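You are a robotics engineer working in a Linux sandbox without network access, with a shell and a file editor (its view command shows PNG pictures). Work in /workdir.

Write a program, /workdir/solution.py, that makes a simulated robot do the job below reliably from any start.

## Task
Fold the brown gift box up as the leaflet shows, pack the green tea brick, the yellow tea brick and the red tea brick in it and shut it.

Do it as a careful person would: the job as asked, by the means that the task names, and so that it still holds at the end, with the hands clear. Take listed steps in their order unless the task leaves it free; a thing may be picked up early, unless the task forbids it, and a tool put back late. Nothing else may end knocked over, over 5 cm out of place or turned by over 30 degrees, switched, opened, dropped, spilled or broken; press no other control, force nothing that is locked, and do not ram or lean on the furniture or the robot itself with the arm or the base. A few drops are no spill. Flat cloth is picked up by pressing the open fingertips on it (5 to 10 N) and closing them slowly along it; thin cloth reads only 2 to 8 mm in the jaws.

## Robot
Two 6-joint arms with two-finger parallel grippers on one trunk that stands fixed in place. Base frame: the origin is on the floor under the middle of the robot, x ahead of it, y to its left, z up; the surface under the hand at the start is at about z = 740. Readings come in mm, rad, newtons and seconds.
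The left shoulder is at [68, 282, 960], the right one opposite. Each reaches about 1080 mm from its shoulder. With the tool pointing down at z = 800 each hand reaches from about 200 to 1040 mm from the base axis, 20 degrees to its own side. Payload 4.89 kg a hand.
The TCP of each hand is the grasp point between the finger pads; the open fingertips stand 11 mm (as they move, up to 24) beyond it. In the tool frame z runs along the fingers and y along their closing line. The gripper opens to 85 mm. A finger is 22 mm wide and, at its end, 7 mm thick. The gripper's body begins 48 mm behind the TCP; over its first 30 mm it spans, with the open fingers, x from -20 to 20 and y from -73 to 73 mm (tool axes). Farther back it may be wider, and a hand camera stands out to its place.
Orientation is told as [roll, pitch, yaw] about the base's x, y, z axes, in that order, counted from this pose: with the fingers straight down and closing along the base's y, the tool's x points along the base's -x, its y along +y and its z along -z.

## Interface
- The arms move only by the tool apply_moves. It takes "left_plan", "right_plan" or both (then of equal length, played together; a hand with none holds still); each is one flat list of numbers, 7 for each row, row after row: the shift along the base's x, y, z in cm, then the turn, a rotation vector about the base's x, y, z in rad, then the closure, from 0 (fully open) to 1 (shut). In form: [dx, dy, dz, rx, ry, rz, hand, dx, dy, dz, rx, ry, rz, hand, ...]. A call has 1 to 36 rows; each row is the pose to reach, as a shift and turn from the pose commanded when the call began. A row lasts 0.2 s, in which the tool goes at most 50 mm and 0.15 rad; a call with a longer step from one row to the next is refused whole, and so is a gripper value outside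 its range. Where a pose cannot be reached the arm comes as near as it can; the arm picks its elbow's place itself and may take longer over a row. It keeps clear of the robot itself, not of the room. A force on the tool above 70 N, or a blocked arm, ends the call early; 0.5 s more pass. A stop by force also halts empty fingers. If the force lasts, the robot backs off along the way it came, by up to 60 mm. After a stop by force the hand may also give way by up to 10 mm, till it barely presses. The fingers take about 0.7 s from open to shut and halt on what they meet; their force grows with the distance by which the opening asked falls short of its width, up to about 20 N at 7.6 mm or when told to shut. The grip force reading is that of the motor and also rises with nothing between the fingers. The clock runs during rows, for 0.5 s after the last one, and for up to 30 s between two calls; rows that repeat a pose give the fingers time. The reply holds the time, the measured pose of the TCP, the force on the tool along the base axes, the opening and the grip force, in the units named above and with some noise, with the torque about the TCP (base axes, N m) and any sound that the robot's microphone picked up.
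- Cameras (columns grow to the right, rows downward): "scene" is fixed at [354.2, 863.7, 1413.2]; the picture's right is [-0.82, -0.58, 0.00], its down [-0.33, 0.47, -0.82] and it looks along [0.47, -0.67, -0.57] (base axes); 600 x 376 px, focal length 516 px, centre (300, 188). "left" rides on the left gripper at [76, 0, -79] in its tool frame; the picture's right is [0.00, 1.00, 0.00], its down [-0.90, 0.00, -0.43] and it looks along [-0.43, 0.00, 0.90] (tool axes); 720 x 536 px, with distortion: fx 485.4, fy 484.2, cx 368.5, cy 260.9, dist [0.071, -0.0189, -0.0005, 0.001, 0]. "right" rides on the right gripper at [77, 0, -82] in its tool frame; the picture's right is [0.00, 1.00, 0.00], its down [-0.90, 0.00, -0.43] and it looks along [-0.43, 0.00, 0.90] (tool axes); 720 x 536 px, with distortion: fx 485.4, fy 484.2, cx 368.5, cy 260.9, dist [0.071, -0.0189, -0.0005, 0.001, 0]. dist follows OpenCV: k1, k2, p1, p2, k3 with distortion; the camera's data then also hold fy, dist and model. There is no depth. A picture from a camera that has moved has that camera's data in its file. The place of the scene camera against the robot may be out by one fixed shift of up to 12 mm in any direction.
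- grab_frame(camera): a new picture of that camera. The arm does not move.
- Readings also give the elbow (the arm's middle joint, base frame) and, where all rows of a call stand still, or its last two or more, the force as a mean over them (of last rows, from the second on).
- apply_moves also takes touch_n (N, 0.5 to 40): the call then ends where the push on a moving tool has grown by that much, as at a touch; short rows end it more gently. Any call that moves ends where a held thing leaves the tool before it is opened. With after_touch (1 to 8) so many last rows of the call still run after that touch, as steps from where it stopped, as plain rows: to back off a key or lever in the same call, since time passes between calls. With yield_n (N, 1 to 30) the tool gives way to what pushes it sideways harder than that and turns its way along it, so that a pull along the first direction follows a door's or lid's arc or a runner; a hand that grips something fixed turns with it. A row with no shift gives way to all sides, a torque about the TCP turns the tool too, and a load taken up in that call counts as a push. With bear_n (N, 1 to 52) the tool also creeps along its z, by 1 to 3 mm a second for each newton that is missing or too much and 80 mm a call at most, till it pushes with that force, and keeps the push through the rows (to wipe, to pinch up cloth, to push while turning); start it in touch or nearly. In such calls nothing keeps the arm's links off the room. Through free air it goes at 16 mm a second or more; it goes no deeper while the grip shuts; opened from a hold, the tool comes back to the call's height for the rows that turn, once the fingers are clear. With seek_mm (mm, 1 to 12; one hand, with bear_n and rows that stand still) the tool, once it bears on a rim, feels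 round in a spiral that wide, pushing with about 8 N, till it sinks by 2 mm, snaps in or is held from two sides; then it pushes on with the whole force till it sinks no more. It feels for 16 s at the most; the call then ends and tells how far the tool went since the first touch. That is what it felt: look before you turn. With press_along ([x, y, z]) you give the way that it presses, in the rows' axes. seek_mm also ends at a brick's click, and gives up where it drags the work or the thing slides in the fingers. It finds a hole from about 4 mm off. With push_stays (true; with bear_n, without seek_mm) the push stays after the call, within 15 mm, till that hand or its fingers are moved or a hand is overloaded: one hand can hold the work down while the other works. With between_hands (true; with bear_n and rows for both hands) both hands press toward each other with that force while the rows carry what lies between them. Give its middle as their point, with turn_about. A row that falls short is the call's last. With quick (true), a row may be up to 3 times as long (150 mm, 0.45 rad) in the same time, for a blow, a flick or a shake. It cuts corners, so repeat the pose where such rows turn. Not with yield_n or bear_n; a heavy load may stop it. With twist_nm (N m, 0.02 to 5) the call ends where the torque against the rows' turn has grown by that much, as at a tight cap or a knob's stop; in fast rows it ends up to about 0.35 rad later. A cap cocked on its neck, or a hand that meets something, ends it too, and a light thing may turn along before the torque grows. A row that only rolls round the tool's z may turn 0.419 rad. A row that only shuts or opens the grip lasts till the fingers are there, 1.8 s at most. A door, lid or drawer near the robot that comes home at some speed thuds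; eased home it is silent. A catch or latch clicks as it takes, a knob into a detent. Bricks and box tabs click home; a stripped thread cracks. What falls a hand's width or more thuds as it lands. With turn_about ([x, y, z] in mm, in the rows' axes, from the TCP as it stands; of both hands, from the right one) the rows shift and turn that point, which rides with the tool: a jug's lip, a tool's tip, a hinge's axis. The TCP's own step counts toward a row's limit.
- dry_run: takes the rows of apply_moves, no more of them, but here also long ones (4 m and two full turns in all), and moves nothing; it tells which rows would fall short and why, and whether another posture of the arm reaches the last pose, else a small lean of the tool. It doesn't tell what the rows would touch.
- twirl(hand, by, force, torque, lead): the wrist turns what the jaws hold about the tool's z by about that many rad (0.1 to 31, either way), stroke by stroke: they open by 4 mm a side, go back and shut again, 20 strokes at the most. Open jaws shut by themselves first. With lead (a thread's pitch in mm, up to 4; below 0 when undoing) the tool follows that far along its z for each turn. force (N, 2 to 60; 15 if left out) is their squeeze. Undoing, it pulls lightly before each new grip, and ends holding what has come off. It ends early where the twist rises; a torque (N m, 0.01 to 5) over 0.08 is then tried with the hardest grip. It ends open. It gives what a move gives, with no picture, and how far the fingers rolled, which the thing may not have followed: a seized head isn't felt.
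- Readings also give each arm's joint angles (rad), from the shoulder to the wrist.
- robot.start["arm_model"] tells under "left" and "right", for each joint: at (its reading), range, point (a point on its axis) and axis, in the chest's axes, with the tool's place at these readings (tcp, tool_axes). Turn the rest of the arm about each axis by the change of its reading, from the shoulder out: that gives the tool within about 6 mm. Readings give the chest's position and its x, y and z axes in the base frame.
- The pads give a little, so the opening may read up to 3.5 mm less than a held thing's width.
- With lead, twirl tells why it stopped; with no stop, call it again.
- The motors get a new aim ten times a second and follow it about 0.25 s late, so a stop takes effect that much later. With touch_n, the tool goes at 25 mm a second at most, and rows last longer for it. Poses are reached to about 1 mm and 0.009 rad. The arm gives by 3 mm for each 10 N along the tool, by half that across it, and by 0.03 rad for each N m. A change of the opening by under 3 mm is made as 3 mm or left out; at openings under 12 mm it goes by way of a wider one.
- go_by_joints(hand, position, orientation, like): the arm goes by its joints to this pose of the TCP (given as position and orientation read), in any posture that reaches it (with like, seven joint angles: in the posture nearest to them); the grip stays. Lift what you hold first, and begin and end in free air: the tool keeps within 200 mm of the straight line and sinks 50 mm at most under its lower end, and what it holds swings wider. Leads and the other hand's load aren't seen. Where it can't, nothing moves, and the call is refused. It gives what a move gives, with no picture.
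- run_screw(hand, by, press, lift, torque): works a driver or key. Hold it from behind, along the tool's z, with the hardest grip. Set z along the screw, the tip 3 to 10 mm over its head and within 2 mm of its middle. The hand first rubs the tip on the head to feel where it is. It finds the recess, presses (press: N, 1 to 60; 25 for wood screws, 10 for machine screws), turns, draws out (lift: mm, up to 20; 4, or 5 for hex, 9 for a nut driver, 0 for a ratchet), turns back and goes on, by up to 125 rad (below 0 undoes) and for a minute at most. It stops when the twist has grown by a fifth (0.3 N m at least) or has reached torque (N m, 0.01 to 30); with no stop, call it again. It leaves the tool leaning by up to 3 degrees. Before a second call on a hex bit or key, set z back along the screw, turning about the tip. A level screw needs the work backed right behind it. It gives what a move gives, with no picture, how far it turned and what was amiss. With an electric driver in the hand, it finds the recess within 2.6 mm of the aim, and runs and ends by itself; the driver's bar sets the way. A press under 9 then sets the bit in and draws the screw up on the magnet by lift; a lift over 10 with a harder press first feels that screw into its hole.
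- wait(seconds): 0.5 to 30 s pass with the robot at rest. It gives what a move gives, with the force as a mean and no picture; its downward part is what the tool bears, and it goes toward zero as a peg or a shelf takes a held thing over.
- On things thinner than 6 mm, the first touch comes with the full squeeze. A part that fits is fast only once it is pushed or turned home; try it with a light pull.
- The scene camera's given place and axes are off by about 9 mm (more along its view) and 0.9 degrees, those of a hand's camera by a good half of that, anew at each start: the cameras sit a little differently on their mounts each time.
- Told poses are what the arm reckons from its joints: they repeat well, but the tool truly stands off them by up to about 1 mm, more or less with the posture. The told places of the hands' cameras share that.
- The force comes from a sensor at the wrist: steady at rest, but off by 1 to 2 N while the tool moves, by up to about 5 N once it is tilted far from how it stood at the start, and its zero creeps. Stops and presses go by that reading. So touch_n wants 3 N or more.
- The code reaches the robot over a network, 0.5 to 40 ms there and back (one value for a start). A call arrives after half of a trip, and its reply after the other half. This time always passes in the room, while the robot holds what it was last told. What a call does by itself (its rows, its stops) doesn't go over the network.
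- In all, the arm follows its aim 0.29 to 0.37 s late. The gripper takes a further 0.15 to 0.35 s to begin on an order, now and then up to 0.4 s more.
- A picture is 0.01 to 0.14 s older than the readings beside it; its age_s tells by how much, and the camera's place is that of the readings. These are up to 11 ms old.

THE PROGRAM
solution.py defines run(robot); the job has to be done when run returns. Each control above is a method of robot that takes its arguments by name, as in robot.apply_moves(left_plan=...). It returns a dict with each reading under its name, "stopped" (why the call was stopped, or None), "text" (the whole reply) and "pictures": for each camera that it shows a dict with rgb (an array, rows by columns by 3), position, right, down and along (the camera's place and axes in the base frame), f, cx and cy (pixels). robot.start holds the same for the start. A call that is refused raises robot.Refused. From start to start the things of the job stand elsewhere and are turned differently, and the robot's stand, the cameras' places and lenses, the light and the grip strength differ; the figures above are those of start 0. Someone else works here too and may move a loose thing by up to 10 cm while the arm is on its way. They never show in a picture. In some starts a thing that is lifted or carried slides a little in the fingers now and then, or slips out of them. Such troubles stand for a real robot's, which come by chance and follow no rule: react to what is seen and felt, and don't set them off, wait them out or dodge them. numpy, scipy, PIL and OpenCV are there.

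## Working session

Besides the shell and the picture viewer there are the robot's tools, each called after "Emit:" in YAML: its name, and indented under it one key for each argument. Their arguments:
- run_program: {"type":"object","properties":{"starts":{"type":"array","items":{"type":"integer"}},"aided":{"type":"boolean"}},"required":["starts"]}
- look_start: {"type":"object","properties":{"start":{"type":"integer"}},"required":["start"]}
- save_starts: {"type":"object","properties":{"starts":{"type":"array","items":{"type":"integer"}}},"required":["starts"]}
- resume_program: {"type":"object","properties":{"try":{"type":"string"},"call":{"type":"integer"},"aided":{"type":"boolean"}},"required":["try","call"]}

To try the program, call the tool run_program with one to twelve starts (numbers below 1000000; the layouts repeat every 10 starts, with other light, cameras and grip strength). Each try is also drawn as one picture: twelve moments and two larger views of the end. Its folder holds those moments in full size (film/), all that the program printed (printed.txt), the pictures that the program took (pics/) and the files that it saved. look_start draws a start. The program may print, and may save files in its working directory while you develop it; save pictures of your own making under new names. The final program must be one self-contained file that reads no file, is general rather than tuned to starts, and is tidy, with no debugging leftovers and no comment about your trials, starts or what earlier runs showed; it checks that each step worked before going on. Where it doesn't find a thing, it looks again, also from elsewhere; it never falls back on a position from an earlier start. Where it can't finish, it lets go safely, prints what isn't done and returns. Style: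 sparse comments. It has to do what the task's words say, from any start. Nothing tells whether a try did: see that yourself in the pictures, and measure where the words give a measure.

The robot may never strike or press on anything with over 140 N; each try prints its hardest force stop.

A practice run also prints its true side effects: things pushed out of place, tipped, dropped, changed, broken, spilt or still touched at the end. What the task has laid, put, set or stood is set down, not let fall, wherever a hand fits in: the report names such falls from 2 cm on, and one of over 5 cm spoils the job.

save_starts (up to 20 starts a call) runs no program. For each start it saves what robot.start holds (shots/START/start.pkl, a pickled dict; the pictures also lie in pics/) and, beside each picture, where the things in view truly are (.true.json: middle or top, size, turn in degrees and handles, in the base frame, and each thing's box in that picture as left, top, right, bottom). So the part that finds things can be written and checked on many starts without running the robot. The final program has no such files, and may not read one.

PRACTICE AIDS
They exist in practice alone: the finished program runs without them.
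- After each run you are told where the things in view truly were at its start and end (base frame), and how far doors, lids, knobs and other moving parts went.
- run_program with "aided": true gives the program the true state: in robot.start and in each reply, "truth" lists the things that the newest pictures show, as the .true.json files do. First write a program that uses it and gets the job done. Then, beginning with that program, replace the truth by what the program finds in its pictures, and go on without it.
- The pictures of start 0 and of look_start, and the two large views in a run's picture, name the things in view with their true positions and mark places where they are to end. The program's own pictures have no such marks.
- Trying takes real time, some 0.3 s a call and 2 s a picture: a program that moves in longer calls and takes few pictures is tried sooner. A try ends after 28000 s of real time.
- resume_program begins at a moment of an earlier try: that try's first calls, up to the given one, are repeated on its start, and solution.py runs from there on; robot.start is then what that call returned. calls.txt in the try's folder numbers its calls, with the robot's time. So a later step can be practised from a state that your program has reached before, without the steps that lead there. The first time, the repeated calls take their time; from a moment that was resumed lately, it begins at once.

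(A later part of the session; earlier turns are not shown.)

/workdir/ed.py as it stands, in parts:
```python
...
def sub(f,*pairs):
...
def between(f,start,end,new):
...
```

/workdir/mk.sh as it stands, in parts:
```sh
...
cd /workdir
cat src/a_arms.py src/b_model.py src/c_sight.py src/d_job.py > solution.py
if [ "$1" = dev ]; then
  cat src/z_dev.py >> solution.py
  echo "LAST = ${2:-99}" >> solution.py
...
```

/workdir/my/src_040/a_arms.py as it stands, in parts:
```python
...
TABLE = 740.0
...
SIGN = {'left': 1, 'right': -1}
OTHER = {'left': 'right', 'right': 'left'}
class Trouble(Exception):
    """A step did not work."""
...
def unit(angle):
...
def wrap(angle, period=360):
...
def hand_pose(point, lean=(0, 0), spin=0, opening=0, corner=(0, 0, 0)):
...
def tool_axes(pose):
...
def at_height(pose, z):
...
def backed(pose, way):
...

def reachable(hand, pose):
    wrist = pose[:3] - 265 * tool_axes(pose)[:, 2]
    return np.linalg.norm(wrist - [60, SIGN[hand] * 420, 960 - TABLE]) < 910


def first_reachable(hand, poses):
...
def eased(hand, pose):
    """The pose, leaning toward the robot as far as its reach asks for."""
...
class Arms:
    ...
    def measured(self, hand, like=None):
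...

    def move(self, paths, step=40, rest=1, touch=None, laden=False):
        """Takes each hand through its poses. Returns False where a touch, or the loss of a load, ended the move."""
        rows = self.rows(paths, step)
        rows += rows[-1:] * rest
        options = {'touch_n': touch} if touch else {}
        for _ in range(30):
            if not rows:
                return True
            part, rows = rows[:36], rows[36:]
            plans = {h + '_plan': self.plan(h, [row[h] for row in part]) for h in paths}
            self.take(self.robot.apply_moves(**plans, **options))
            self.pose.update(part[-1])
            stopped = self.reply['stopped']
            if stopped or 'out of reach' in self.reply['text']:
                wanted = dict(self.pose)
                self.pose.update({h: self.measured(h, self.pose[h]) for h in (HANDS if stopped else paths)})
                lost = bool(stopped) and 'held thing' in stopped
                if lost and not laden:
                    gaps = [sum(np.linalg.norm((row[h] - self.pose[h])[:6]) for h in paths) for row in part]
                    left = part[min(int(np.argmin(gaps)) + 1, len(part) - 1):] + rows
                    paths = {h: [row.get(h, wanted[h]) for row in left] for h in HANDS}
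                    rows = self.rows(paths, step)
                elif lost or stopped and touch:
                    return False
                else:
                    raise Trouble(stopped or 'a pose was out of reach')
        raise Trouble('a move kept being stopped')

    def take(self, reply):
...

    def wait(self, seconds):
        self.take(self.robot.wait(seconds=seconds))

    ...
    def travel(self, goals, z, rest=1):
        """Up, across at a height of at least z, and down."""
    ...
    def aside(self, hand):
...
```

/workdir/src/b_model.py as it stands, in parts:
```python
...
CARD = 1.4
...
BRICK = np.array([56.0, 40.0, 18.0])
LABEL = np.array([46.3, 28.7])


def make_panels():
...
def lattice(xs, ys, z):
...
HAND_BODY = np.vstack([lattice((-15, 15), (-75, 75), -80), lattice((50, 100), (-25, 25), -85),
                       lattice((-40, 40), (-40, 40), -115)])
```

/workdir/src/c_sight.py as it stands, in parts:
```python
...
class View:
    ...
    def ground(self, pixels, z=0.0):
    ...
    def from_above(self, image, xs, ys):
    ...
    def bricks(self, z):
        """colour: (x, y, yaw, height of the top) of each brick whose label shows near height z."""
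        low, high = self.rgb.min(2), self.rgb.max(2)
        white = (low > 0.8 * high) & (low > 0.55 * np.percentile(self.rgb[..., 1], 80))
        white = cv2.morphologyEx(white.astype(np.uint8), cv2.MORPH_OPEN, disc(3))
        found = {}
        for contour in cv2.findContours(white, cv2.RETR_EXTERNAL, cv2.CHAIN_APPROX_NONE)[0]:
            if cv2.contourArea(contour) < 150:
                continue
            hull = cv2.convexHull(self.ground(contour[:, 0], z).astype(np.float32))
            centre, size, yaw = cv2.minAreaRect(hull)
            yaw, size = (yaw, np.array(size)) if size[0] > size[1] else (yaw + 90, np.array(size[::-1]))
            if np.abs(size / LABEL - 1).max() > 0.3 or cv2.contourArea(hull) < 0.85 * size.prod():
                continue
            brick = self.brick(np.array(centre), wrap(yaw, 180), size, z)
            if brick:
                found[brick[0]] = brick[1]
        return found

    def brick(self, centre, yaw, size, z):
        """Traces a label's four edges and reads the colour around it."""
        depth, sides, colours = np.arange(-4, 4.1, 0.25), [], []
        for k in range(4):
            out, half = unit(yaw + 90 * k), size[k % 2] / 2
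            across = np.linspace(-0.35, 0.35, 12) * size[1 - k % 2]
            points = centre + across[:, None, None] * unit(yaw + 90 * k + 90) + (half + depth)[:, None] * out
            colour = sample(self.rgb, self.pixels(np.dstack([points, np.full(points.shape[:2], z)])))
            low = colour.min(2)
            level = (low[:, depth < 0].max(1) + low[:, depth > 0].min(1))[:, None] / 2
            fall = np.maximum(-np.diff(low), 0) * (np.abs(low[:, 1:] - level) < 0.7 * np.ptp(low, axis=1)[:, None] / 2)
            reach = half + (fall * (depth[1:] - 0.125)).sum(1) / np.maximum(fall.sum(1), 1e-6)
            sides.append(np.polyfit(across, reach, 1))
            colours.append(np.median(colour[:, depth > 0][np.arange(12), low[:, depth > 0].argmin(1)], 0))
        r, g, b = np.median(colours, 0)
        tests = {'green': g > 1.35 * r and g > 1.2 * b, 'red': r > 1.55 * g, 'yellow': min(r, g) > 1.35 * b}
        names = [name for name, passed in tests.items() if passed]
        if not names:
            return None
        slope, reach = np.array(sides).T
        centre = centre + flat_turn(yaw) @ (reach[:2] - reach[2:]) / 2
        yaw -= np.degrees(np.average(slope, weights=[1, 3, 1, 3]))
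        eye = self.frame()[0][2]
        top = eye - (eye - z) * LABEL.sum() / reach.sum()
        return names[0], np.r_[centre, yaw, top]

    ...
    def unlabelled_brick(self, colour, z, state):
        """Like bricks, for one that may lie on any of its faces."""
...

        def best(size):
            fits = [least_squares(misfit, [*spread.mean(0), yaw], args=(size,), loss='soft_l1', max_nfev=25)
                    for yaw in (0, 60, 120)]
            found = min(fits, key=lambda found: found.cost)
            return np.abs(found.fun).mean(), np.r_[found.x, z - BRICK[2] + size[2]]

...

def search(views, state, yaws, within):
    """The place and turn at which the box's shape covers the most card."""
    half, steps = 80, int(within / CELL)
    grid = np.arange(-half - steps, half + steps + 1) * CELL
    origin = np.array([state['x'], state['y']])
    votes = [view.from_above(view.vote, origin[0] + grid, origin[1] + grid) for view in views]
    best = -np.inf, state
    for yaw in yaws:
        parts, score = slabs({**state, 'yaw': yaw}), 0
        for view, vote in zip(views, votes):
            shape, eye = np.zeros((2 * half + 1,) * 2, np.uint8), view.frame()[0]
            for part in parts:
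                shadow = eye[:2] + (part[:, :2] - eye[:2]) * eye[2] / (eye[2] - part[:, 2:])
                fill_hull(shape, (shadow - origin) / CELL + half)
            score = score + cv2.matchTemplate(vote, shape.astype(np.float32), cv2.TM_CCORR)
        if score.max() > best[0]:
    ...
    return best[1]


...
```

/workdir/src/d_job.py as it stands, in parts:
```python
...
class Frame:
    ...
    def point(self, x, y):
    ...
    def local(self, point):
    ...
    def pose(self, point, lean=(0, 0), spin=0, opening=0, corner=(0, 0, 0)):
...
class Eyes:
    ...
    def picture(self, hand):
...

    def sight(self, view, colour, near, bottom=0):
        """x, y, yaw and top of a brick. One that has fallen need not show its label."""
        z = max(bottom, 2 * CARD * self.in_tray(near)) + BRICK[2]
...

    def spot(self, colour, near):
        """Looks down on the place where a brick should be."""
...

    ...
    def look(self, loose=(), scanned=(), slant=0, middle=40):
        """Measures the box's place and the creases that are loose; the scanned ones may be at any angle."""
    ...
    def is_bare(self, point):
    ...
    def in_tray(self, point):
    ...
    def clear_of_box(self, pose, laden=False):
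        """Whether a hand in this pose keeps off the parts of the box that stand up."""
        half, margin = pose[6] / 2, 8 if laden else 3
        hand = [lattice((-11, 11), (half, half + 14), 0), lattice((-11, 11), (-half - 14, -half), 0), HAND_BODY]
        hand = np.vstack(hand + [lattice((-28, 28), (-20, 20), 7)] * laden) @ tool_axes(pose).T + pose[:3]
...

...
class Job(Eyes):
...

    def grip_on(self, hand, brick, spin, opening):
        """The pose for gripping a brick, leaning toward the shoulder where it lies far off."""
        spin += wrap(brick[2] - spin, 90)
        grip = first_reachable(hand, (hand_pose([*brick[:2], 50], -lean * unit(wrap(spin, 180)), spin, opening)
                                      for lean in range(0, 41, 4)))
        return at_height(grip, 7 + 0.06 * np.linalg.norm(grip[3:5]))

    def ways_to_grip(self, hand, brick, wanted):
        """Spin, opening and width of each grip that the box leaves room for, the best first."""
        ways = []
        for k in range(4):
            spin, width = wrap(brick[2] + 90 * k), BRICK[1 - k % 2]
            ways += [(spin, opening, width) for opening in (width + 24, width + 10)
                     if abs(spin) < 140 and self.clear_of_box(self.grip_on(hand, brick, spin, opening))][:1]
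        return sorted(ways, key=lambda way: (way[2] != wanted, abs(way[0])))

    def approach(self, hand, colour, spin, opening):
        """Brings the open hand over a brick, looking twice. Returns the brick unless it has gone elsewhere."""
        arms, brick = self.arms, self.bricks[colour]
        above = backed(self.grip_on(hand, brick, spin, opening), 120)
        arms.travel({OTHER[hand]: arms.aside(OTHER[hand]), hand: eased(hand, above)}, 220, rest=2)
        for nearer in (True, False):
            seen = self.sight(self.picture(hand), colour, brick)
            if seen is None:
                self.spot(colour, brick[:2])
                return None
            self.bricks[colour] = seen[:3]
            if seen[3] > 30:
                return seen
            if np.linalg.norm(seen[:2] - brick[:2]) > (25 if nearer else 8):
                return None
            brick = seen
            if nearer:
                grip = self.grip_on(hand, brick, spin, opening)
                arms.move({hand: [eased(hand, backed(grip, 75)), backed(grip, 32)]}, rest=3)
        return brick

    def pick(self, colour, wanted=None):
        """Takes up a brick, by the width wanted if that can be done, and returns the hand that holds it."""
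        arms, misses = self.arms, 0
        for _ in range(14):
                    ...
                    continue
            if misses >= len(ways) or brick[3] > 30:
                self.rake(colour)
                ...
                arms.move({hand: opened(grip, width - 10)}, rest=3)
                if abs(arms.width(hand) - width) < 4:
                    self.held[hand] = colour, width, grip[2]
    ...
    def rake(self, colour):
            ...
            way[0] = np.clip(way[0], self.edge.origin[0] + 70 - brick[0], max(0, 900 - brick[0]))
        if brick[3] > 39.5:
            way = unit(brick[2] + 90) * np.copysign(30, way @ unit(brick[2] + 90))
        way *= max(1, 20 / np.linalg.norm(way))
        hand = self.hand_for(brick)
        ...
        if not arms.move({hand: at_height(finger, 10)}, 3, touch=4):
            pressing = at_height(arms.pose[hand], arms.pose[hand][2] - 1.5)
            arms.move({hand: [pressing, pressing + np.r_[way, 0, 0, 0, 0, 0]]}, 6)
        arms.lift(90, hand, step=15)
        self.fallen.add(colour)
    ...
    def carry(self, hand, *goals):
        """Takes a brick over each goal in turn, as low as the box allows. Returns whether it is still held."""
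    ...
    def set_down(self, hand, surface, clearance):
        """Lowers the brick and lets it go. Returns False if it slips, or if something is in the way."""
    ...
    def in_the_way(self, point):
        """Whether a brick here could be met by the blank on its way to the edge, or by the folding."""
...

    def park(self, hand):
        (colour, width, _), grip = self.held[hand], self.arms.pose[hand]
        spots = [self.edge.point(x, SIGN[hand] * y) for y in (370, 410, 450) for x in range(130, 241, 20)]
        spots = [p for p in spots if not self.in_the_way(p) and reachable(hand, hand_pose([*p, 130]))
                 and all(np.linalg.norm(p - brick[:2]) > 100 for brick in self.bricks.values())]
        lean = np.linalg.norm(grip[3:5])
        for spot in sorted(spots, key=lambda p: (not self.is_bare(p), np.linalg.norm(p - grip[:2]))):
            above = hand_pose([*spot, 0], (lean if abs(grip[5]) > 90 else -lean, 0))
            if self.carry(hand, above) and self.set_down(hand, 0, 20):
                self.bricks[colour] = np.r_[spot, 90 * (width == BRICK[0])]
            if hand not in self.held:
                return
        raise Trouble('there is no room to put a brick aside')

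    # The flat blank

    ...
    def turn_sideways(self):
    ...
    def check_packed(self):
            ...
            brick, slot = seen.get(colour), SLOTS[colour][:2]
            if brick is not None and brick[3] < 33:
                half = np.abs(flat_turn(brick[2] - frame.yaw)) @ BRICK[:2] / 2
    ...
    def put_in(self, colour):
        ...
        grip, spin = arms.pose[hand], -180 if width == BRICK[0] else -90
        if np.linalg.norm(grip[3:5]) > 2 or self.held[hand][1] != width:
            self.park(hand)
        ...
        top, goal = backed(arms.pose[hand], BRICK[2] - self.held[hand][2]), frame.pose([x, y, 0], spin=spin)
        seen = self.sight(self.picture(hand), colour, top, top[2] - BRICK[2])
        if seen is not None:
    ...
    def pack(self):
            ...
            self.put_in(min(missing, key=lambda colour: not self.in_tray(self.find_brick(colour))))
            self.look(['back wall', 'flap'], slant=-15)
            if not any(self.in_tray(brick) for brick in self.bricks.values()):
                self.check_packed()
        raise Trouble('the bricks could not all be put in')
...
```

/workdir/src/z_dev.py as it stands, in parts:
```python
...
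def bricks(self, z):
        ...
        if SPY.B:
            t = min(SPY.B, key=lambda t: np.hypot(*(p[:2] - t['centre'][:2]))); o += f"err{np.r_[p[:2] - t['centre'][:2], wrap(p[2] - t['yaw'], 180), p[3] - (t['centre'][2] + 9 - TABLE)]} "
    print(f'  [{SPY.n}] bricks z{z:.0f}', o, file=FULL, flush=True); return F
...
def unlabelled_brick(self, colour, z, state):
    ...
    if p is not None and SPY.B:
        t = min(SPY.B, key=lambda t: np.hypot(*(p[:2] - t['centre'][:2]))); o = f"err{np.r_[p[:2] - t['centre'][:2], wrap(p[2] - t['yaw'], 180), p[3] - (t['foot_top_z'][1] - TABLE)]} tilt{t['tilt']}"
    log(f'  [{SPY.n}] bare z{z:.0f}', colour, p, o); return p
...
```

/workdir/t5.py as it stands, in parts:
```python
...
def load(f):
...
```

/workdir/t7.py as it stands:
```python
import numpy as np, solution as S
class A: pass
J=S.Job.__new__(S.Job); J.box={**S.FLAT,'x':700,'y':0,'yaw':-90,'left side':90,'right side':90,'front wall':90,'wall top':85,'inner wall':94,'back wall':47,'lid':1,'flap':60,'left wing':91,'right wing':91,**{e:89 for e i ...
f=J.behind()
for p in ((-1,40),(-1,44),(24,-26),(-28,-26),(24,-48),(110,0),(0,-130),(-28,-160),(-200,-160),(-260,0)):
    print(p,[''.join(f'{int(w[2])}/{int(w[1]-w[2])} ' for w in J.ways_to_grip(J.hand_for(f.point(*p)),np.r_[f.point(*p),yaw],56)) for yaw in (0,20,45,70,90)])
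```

```bash
cd /workdir && python3 - <<'EOF'
from ed import *
sub('b_model.py',"LABEL = np.array([46.3, 28.7])\n","LABEL = np.array([46.3, 28.7])\nLYING, ASKEW, UPRIGHT = range(3)\n")
sub('c_sight.py',
'"""colour: (x, y, yaw, height of the top) of each brick whose label shows near height z."""','"""colour: (x, y, yaw, stance) of each brick whose label shows; lying bricks have their tops at z."""',
"return names[0], np.r_[centre, yaw, top]","return names[0], np.r_[centre, yaw, LYING if -6 < top - z < 12 else ASKEW]")
between('c_sight.py','        def best(size):','\n\ndef search','''        fits = [(least_squares(misfit, [*spread.mean(0), yaw], args=(BRICK[order],), loss='soft_l1', max_nfev=25), lie)
                for order, lie in (([0, 1, 2], LYING), ([0, 2, 1], UPRIGHT), ([1, 2, 0], UPRIGHT))
                for yaw in (0, 60, 120)]
        best, stance = min(fits, key=lambda found: found[0].cost)
        if np.abs(best.fun).mean() > 3:
            return np.r_[self.ground(points, z + 10).mean(0), best.x[2], ASKEW]
        return np.r_[best.x, stance]
''')
sub('a_arms.py',
"touch=None, laden=False):","touch=None, laden=False):",
'''    def wait(self, seconds):''','''    def stroke(self, hand, way, force):
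        """Moves the fingertips sideways while they keep pressing on whatever is under them."""
        rows = self.rows({hand: self.pose[hand] + np.r_[way, np.zeros(5)]}, 3)
        plan = self.plan(hand, [row[hand] for row in rows])
        self.take(self.robot.apply_moves(**{hand + '_plan': plan}, bear_n=force))
        self.pose[hand] = self.measured(hand, self.pose[hand])

    def wait(self, seconds):''')
between('d_job.py','    def sight(self','    def spot(self','''    def sight(self, view, colour, near):
        """x, y, yaw and stance of a brick. One that has fallen need not show its label."""
        z = BRICK[2] + 2 * CARD * self.in_tray(near)
        seen = view.bricks(z).get(colour)
        return view.unlabelled_brick(colour, z, self.box) if seen is None and colour in self.fallen else seen

''')
sub('d_job.py',
"hand = [lattice((-11, 11), (half, half + 14), 0), lattice((-11, 11), (-half - 14, -half), 0), HAND_BODY]","hand = [lattice((-11, 11), (-half - 14, half + 14), 0), HAND_BODY]",
"if abs(arms.width(hand) - width) < 4:","if -3.5 < arms.width(hand) - width < 1.5:",
"if misses >= len(ways) or brick[3] > 30:","if misses >= len(ways) or brick[3] != LYING:",
"if brick[3] > 39.5:","if brick[3] == UPRIGHT:",
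"brick[3] < 33:","brick[3] == LYING:",
"way *= max(1, 20 / np.linalg.norm(way))","way *= max(1, (20 if brick[3] == LYING else 30) / np.linalg.norm(way))",
'''            pressing = at_height(arms.pose[hand], arms.pose[hand][2] - 1.5)
            arms.move({hand: [pressing, pressing + np.r_[way, 0, 0, 0, 0, 0]]}, 6)
''','''            strokes = int(np.linalg.norm(way) / 16) + 1
            for _ in range(strokes):
                if arms.pose[hand][2] > 15:
                    arms.stroke(hand, way / strokes, 5)
''',
"seen = self.sight(self.picture(hand), colour, top, top[2] - BRICK[2])","seen = self.picture(hand).bricks(top[2]).get(colour)",
"            self.look(['back wall', 'flap'], slant=-15)\n","            self.look(['back wall', 'flap'], slant=-15)\n            self.turn_sideways()\n")
between('d_job.py','    def grip_on(','    def pick(','''    def grip_on(self, hand, brick, spin, opening):
        """The pose for gripping a brick, leaning toward the shoulder where it lies far off."""
        spin += wrap(brick[2] - spin, 90)
        back = unit(spin) * np.copysign(1, unit(spin) @ (shoulder(hand)[:2] - brick[:2]))
        grip = first_reachable(hand, (hand_pose([*brick[:2], 50], lean * back, spin, opening)
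                                      for lean in range(0, 41, 4)))
        return at_height(grip, 7 + 0.06 * slant_of(grip))

    def ways_to_grip(self, hand, brick, wanted):
        """Spin, opening and width of each grip that the box and the arm allow, the best first."""
        ways = []
        for k in range(4):
            spin, width = wrap(brick[2] + 90 * k), BRICK[1 - k % 2]
            for opening in (width + 24, width + 10):
                grip = self.grip_on(hand, brick, spin, opening)
                if abs(spin) < 140 and reachable(hand, grip) and self.clear_of_box(grip):
                    ways.append((round(slant_of(grip)), width != wanted, abs(spin), (spin, opening, width)))
                    break
        return [way[-1] for way in sorted(ways)]

    def approach(self, hand, colour, spin, opening):
        """Brings the open hand over a brick, looking twice. Returns the brick unless it has gone elsewhere."""
        arms, brick = self.arms, self.bricks[colour]
        above = backed(self.grip_on(hand, brick, spin, opening), 120)
        arms.travel({OTHER[hand]: arms.aside(OTHER[hand]), hand: eased(hand, above)}, 220, rest=2)
        seen = self.sight(self.picture(hand), colour, brick)
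        if seen is None or np.linalg.norm(seen[:2] - brick[:2]) > 25:
            self.spot(colour, (brick if seen is None else seen)[:2])
            return None
        self.bricks[colour], grip = seen[:3], self.grip_on(hand, seen, spin, opening)
        if seen[3] != LYING:
            return seen
        if not self.clear_of_box(grip):
            return None
        arms.move({hand: [eased(hand, backed(grip, 75)), backed(grip, 32)]}, rest=3)
        if colour in self.fallen:
            return seen
        near = self.sight(self.picture(hand), colour, seen)
        if near is None or np.linalg.norm(near[:2] - seen[:2]) > 8:
            self.spot(colour, seen[:2])
            return None
        return np.r_[near[:3], LYING]

''')
between('d_job.py','    def park(','    # The flat blank','''    def park(self, hand):
        (colour, width, _), grip = self.held[hand], self.arms.pose[hand]
        spots = [self.edge.point(x, SIGN[hand] * y) for y in (370, 410, 450) for x in range(70, 271, 20)]
        spots = [p for p in spots if not self.in_the_way(p) and reachable(hand, hand_pose([*p, 130]))
                 and all(np.linalg.norm(p - brick[:2]) > 100 for brick in self.bricks.values())]
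        spots.sort(key=lambda p: (not self.is_bare(p), self.edge.local(p)[0] < 120, np.linalg.norm(p - grip[:2])))
        for spot in spots:
            if self.carry(hand, np.r_[spot, grip[2:]]) and self.set_down(hand, 0, 20):
                self.bricks[colour] = np.r_[spot, grip[5] + 90 * (width == BRICK[0])]
            if hand not in self.held:
                return
        raise Trouble('there is no room to put a brick aside')

''')
sub('d_job.py',"if np.linalg.norm(grip[3:5]) > 2 or","if slant_of(grip) > 2 or")
sub('a_arms.py','''def reachable(hand, pose):
    wrist = pose[:3] - 265 * tool_axes(pose)[:, 2]
    return np.linalg.norm(wrist - [60, SIGN[hand] * 420, 960 - TABLE]) < 910
''','''def slant_of(pose):
    return np.linalg.norm(pose[3:5])


def shoulder(hand):
    return np.array([60, SIGN[hand] * 420, 960 - TABLE])


def reachable(hand, pose):
    return np.linalg.norm(backed(pose, 265)[:3] - shoulder(hand)) < 910
''')
sub('z_dev.py',", wrap(p[2] - t['yaw'], 180), p[3] - (t['centre'][2] + 9 - TABLE)]",", wrap(p[2] - t['yaw'], 180)]",", wrap(p[2] - t['yaw'], 180), p[3] - (t['foot_top_z'][1] - TABLE)]",", wrap(p[2] - t['yaw'], 180)]")
EOF
sh mk.sh final; awk 'length>120' solution.py; python3 t7.py; cat > t9.py <<'EOF'
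from t5 import *
out=[]
for D in ('040_start11','040_start16','040_start22','040_start24'):
    fs=sorted(glob.glob(f'runs/{D}/v*.pkl'))[:12]; cams=pickle.load(open(f'runs/{D}/state1.pkl','rb'))['cams']
    xs,ys=np.arange(500.,1400,4),np.arange(-800.,800,4); acc=0; w=1e-6
    for f in fs:
        v,_,_=load(f); fr=v.from_above(v.free.astype(np.float32),xs,ys); acc=acc+v.from_above(v.rgb,xs,ys)*fr[...,None]; w=w+fr[...,None]
    im=np.ascontiguousarray((acc/w).clip(0,255).astype(np.uint8))
    for y in (-450,450): cv2.line(im,(0,(y+800)//4),(225,(y+800)//4),(255,0,0),1)
    out.append(im)
cv2.imwrite('my/tables.png',np.hstack(out)[...,::-1])
EOF
python3 t9.py
```

```text
(-1, 40) ['40/24 ', '40/24 ', '56/10 56/10 40/24 40/24 ', '56/10 40/10 ', '56/10 40/10 ']
(-1, 44) ['40/24 ', '40/24 ', '40/10 40/10 ', '56/10 ', '56/10 ']
(24, -26) ['56/24 56/24 ', '56/10 56/10 ', '', '40/24 40/24 ', '40/24 40/24 ']
(-28, -26) ['56/24 ', '56/24 ', '', '40/24 ', '40/24 ']
(24, -48) ['', '', '', '', '']
(110, 0) ['56/24 56/24 40/10 ', '56/24 56/24 40/10 ', '56/10 56/10 40/24 40/24 ', '40/24 40/24 ', '40/24 40/24 ']
(0, -130) ['40/24 ', '40/24 ', '40/10 40/10 ', '56/24 ', '56/24 40/10 40/10 ']
(-28, -160) ['56/24 56/24 40/24 ', '56/24 56/24 40/24 ', '56/24 56/24 40/24 ', '56/24 40/24 40/24 ', '56/24 40/24 40/24 ']
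(-200, -160) ['56/24 56/24 ', '56/24 56/24 40/24 ', '56/24 40/24 40/24 ', '40/24 40/24 ', '40/24 40/24 ']
(-260, 0) ['56/24 40/24 ', '56/24 40/24 ', '56/24 40/24 ', '56/24 40/24 ', '56/24 40/24 ']
```

View /workdir/my/tables.png

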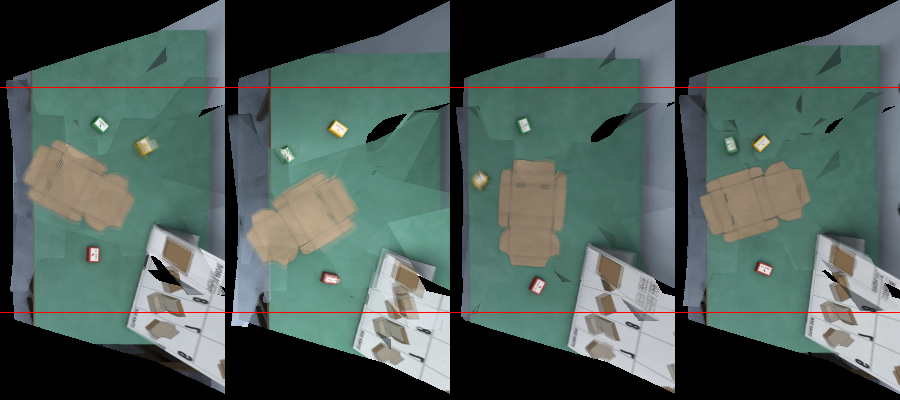

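```bash
cd /workdir; ls; wc -l src/*.py; cat mk.sh r.sh f.sh; cat my/exp_drop.py
```

```text
__pycache__
e1.py
ed.py
ev.py
f.sh
head.py
kin.py
lab.py
lib0.py
lib1.py
lib2.py
mk.sh
my
pics
r.sh
runs
shots
solution.py
src
start0
steps.py
t1.py
t2.py
t3.py
t4.py
t5.py
t6.py
t7.py
t8.py
t9.py
view.py
vis0.py
  200 src/a_arms.py
   94 src/b_model.py
  288 src/c_sight.py
  825 src/d_job.py
  107 src/z_dev.py
 1514 total
#!/bin/sh
# mk.sh final | mk.sh dev [LAST] [run step]
cd /workdir
cat src/a_arms.py src/b_model.py src/c_sight.py src/d_job.py > solution.py
if [ "$1" = dev ]; then
  cat src/z_dev.py >> solution.py
  echo "LAST = ${2:-99}" >> solution.py
  if [ -n "$3" ]; then echo "RESUME = ('$3', $4)" >> solution.py; python3 -c "import pickle;print('resume at call',pickle.load(open('runs/$3/state$4.pkl','rb'))['n'])"; else echo "RESUME = None" >> solution.py; fi
fi
python3 -m py_compile solution.py
cd /workdir; for D in $(ls -d runs/* | tail -${1:-1}); do echo "## $D"; cat $D/log.txt; tail -5 $D/printed.txt; done
#!/bin/sh
# f.sh run from to [drop regex]: compact per-call log
awk -v a="$2" -v b="$3" '{n=$1; gsub(/[^0-9]/,"",n); if ($1 ~ /^\[/ && n+0>=a && n+0<=b) print}' /workdir/runs/$1/full.txt | sed -E "s/ (${4:-XX})=[-0-9?]*//g; s/ +/ /g" | cut -c1-190

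_carry, DONE = Job.carry, set()
def carry(self, hand, *goals):
    colour, width, _ = self.held[hand]
    if colour in DONE or len(goals) > 1 or not self.in_tray(goals[0]) or self.in_tray(self.arms.pose[hand]) or not self.box['front wall']:
        return _carry(self, hand, *goals)
    DONE.add(colour)
    rng = np.random.default_rng(int(abs(self.edge.origin[0]) * 1000) + len(DONE) + SEED)
    path = np.linspace(at_height(self.arms.pose[hand], 0), opened(goals[0], self.arms.pose[hand][6]), 200)
    cross = next(i for i, p in enumerate(path) if self.in_tray(p)); step = np.linalg.norm(path[1, :2] - path[0, :2])
    off = rng.uniform(-22, 40); goal = path[int(np.clip(cross + off / step, 0, 199))]
    self.shift(hand, at_height(self.arms.pose[hand], 72), at_height(goal, 72))
    self.arms.move({hand: opened(self.arms.pose[hand], width + 10)}, rest=5)
    log(f'  [{SPY.n}] DROP', colour, round(off))
    self.recover(hand)
    return False
Job.carry = carry
```

```bash
cd /workdir; cat src/a_arms.py src/b_model.py
```

```text
"""Folds the gift box, packs the three tea bricks and shuts the lid."""
import cv2
import numpy as np
from scipy.optimize import least_squares
from scipy.spatial.transform import Rotation

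TABLE = 740.0
HANDS = ('left', 'right')
SIGN = {'left': 1, 'right': -1}
OTHER = {'left': 'right', 'right': 'left'}


class Trouble(Exception):
    """A step did not work."""


def turn(vector):
    return Rotation.from_rotvec(vector, degrees=True).as_matrix()


def unit(angle):
    return np.array([np.cos(np.radians(angle)), np.sin(np.radians(angle))])


def flat_turn(angle):
    c, s = unit(angle)
    return np.array([[c, -s], [s, c]])


def wrap(angle, period=360):
    return (angle + period / 2) % period - period / 2


# A hand's pose is [x, y, z of the fingertips above the table, lean x, lean y, spin, opening].
# The lean tells where the wrist goes; at spin 0 the camera is on the robot's side.

def hand_pose(point, lean=(0, 0), spin=0, opening=0, corner=(0, 0, 0)):
    pose = np.r_[point, lean, spin, opening].astype(float)
    pose[:3] -= tool_axes(pose) @ corner
    return pose


def tool_axes(pose):
    return turn([-pose[4], pose[3], 0]) @ turn([0, 0, pose[5]]) @ np.diag([-1.0, 1, -1])


def tip_length(opening):
    return np.interp(opening, [0, 17, 34, 51, 68, 85], [24, 24.3, 23.3, 21.2, 17.4, 11.2])


def tcp(pose):
    return pose[:3] - tool_axes(pose)[:, 2] * tip_length(pose[6])


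def at_height(pose, z):
    return np.r_[pose[:2], z, pose[3:]]


def backed(pose, way):
    return np.r_[pose[:3] - way * tool_axes(pose)[:, 2], pose[3:]]


def opened(pose, opening):
    return np.r_[pose[:6], opening]


def slant_of(pose):
    return np.linalg.norm(pose[3:5])


def shoulder(hand):
    return np.array([60, SIGN[hand] * 420, 960 - TABLE])


def reachable(hand, pose):
    return np.linalg.norm(backed(pose, 265)[:3] - shoulder(hand)) < 910


def first_reachable(hand, poses):
    poses = list(poses)
    return next((pose for pose in poses if reachable(hand, pose)), poses[-1])


def eased(hand, pose):
    """The pose, leaning toward the robot as far as its reach asks for."""
    return first_reachable(hand, (pose - np.r_[0, 0, 0, lean, 0, 0, 0] for lean in range(0, 41, 3)))


class Arms:
    def __init__(self, robot):
        self.robot = robot
        self.reply = robot.start
        self.clicks = 0
        self.pose = {hand: self.measured(hand) for hand in HANDS}

    def width(self, hand):
        return self.reply[hand + '_grip_width']

    def force(self, hand):
        return np.array(self.reply[hand + '_force'])

    def measured(self, hand, like=None):
        axes = Rotation.from_euler('xyz', self.reply[hand + '_orientation']).as_matrix()
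        up = axes[:, 2]
        slant = max(np.hypot(*up[:2]), 1e-9)
        lean = up[:2] / slant * np.degrees(np.arctan2(slant, up[2]))
        rest = turn([-lean[1], lean[0], 0]).T @ axes
        spin = np.degrees(np.arctan2(rest[1, 0], rest[0, 0]))
        opening = min(self.width(hand), 85)
        if like is not None:
            spin, opening = like[5] + wrap(spin - like[5]), like[6]
        tip = self.reply[hand + '_position'] - up * tip_length(opening) - [0, 0, TABLE]
        return np.r_[tip, lean, spin, opening]

    def plan(self, hand, poses):
        start, rows = self.pose[hand], []
        for pose in poses:
            spin = Rotation.from_matrix(tool_axes(pose) @ tool_axes(start).T).as_rotvec()
            rows += [*(tcp(pose) - tcp(start)) / 10, *spin, np.clip(1 - pose[6] / 85, 0, 1)]
        return [float(x) for x in rows]

    def rows(self, paths, step):
        paths = {h: p if isinstance(p, list) else [p] for h, p in paths.items()}
        rows, now = [], {h: self.pose[h] for h in paths}
        for i in range(max(map(len, paths.values()))):
            then = {h: p[min(i, len(p) - 1)] for h, p in paths.items()}
            count = 1
            for h in paths:
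                change = then[h] - now[h]
                way, grip = np.linalg.norm(change[:3]), abs(change[6])
                angle = np.linalg.norm(change[3:5]) + abs(change[5])
                count = max(count, way / step, angle / 7, (way + 0.45 * angle + 0.4 * grip) / 48,
                            grip / min(25, 2 * step))
            count = int(np.ceil(count))
            rows += [{h: now[h] + (then[h] - now[h]) * j / count for h in paths} for j in range(1, count + 1)]
            now = then
        return rows

    def move(self, paths, step=40, rest=1, touch=None, laden=False):
        """Takes each hand through its poses. Returns False where a touch, or the loss of a load, ended the move."""
        rows = self.rows(paths, step)
        rows += rows[-1:] * rest
        options = {'touch_n': touch} if touch else {}
        for _ in range(30):
            if not rows:
                return True
            part, rows = rows[:36], rows[36:]
            plans = {h + '_plan': self.plan(h, [row[h] for row in part]) for h in paths}
            self.take(self.robot.apply_moves(**plans, **options))
            self.pose.update(part[-1])
            stopped = self.reply['stopped']
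            if stopped or 'out of reach' in self.reply['text']:
                wanted = dict(self.pose)
                self.pose.update({h: self.measured(h, self.pose[h]) for h in (HANDS if stopped else paths)})
                lost = bool(stopped) and 'held thing' in stopped
                if lost and not laden:
                    gaps = [sum(np.linalg.norm((row[h] - self.pose[h])[:6]) for h in paths) for row in part]
                    left = part[min(int(np.argmin(gaps)) + 1, len(part) - 1):] + rows
                    paths = {h: [row.get(h, wanted[h]) for row in left] for h in HANDS}
                    rows = self.rows(paths, step)
                elif lost or stopped and touch:
                    return False
                else:
                    raise Trouble(stopped or 'a pose was out of reach')
        raise Trouble('a move kept being stopped')

    def take(self, reply):
        self.reply = reply
        self.clicks += sum(line.count('click') for line in reply['text'].split('\n') if line.startswith('heard'))

    def stroke(self, hand, way, force):
        """Moves the fingertips sideways while they keep pressing on whatever is under them."""
        rows = self.rows({hand: self.pose[hand] + np.r_[way, np.zeros(5)]}, 3)
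        plan = self.plan(hand, [row[hand] for row in rows])
        self.take(self.robot.apply_moves(**{hand + '_plan': plan}, bear_n=force))
        self.pose[hand] = self.measured(hand, self.pose[hand])

    def wait(self, seconds):
        self.take(self.robot.wait(seconds=seconds))

    def lifted(self, hand, z):
        pose = self.pose[hand]
        return pose if pose[2] >= z else eased(hand, at_height(pose, z))

    def lift(self, z, *hands, step=40):
        self.move({h: self.lifted(h, z) for h in hands}, step)
        for hand in hands:
            pose = self.measured(hand, self.pose[hand])
            if np.linalg.norm((pose - self.pose[hand])[:3]) > 1.5:
                self.pose[hand] = pose

    def travel(self, goals, z, rest=1):
        """Up, across at a height of at least z, and down."""
        paths = {}
        for h, goal in goals.items():
            paths[h] = [self.lifted(h, z), eased(h, at_height(goal, max(z, goal[2]))), goal]
        self.move(paths, rest=rest)

    def aside(self, hand):
        return hand_pose([600, SIGN[hand] * 400, 260])


# The blank in its own frame: x runs from the front wall to the lid, the origin is the middle of the floor.
CARD = 1.4
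FLOOR_X, FLOOR_Y, WALL, LID = 64.0, 86.5, 45.0, 119.0
WALL_TOP = WALL + 2 * CARD
BRICK = np.array([56.0, 40.0, 18.0])
LABEL = np.array([46.3, 28.7])
LYING, ASKEW, UPRIGHT = range(3)


def make_panels():
    """name: (parent, point on the crease, axis of the crease, convex outline)"""
    def both(half):
        return half + [(x, -y) for x, y in half[::-1]]

    panels = {
        'floor': (None, (0, 0), (0, 1), both([(-64, 86.5), (64, 86.5)])),
        'front wall': ('floor', (-64, 0), (0, 1), both([(-109, 87.5), (-64, 86)])),
        'wall top': ('front wall', (-109, 0), (0, 1), both([(-115.4, 84), (-109, 84)])),
        'inner wall': ('wall top', (-115.4, 0), (0, 1), both([(-157.5, 81), (-115.4, 84)])),
        'back wall': ('floor', (64, 0), (0, -1), both([(64, 86.5), (109, 86.5)])),
        'lid': ('back wall', (109, 0), (0, -1), both([(109, 82.6), (228, 82.6)])),
        'flap': ('lid', (228, 0), (0, -1), both([(228, 77), (264.4, 66)]))}
    for name, s in SIGN.items():
        for part, parent, point, axis, outline in (
                ('side', 'floor', (0, 86.5), (s, 0), [(-61, 86.5), (-61, 131.5), (61, 131.5), (61, 86.5)]),
                ('front ear', name + ' side', (-60.7, 0), (0, 1),
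                 [(-60.7, 89.5), (-117, 89.5), (-117, 120), (-98, 130), (-60.7, 130)]),
                ('back ear', name + ' side', (60.7, 0), (0, -1),
                 [(60.7, 89.5), (112, 89.5), (112, 120), (93, 130), (60.7, 130)]),
                ('tab', 'inner wall', (-157.5, 0), (0, 1), [(-157.5, 30), (-160.6, 32), (-160.6, 63), (-157.5, 65)]),
                ('wing', 'lid', (0, 82.6), (s, 0),
                 [(114, 82.6), (118, 94), (130, 105), (143, 113), (155, 119), (206, 119), (221, 82.6)])):
            panels[f'{name} {part}'] = (parent, (point[0], s * point[1]), axis, [(x, s * y) for x, y in outline])
    return panels


PANELS = make_panels()
OUTLINES = [np.array(panel[3], float) for panel in PANELS.values()]
FLAT = {'x': 0.0, 'y': 0.0, 'yaw': 0.0, **{name: 0.0 for name in PANELS}}


def rim_points():
    """Points along the panels' rims: panel number, place, outward direction."""
    found = []
    for number, outline in enumerate(OUTLINES):
        for a, b in zip(outline, np.roll(outline, -1, 0)):
            length = np.linalg.norm(b - a)
            out = np.array([b[1] - a[1], a[0] - b[0]]) / length
            out *= np.sign(out @ (a - outline.mean(0)))
            count = int(length / 6)
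            found += [(number, *(a + (b - a) * (i + 0.5) / count), *(b - a) / length, *out) for i in range(count)]
    found = np.array(found)
    return found[:, 0].astype(int), found[:, 1:3], found[:, 3:5], found[:, 5:7]


RIM_PANEL, RIM_PLACE, RIM_ALONG, RIM_OUT = rim_points()


def panel_frames(state):
    """Axes and origins of all panels. The floor's angle tips the tray about its back crease."""
    frames = {None: (turn([0, 0, state['yaw']]), np.array([state['x'], state['y'], CARD]))}
    bends = turn([np.r_[panel[2], 0] * state[name] for name, panel in PANELS.items()])
    for (name, (parent, point, _, _)), bend in zip(PANELS.items(), bends):
        axes, origin = frames[parent]
        point = np.array([FLOOR_X if parent is None else point[0], point[1], 0])
        frames[name] = (axes @ bend, origin + axes @ (point - bend @ point))
    return np.array([frames[n][0] for n in PANELS]), np.array([frames[n][1] for n in PANELS])


def slabs(state):
    """The corners of each panel, on both of its faces."""
    return [np.vstack([outline @ axes[:, :2].T + origin + face * axes[:, 2] for face in (-CARD, CARD)])
            for outline, axes, origin in zip(OUTLINES, *panel_frames(state))]


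def rim(state, index, face):
    axes, origins = panel_frames(state)
    panel = RIM_PANEL[index]
    return np.einsum('nij,nj->ni', axes[panel], np.c_[RIM_PLACE[index], face]) + origins[panel]


def cuboid(xs, ys, zs):
    return np.array([(x, y, z) for x in xs for y in ys for z in zs], float)


def lattice(xs, ys, z):
    return cuboid(*(np.linspace(a, b, int((b - a) / 8) + 2) for a, b in (xs, ys)), [z])


# The undersides of the gripper's body, the camera and the wrist, in the tool's axes from the fingertips.
HAND_BODY = np.vstack([lattice((-15, 15), (-75, 75), -80), lattice((50, 100), (-25, 25), -85),
                       lattice((-40, 40), (-40, 40), -115)])
```

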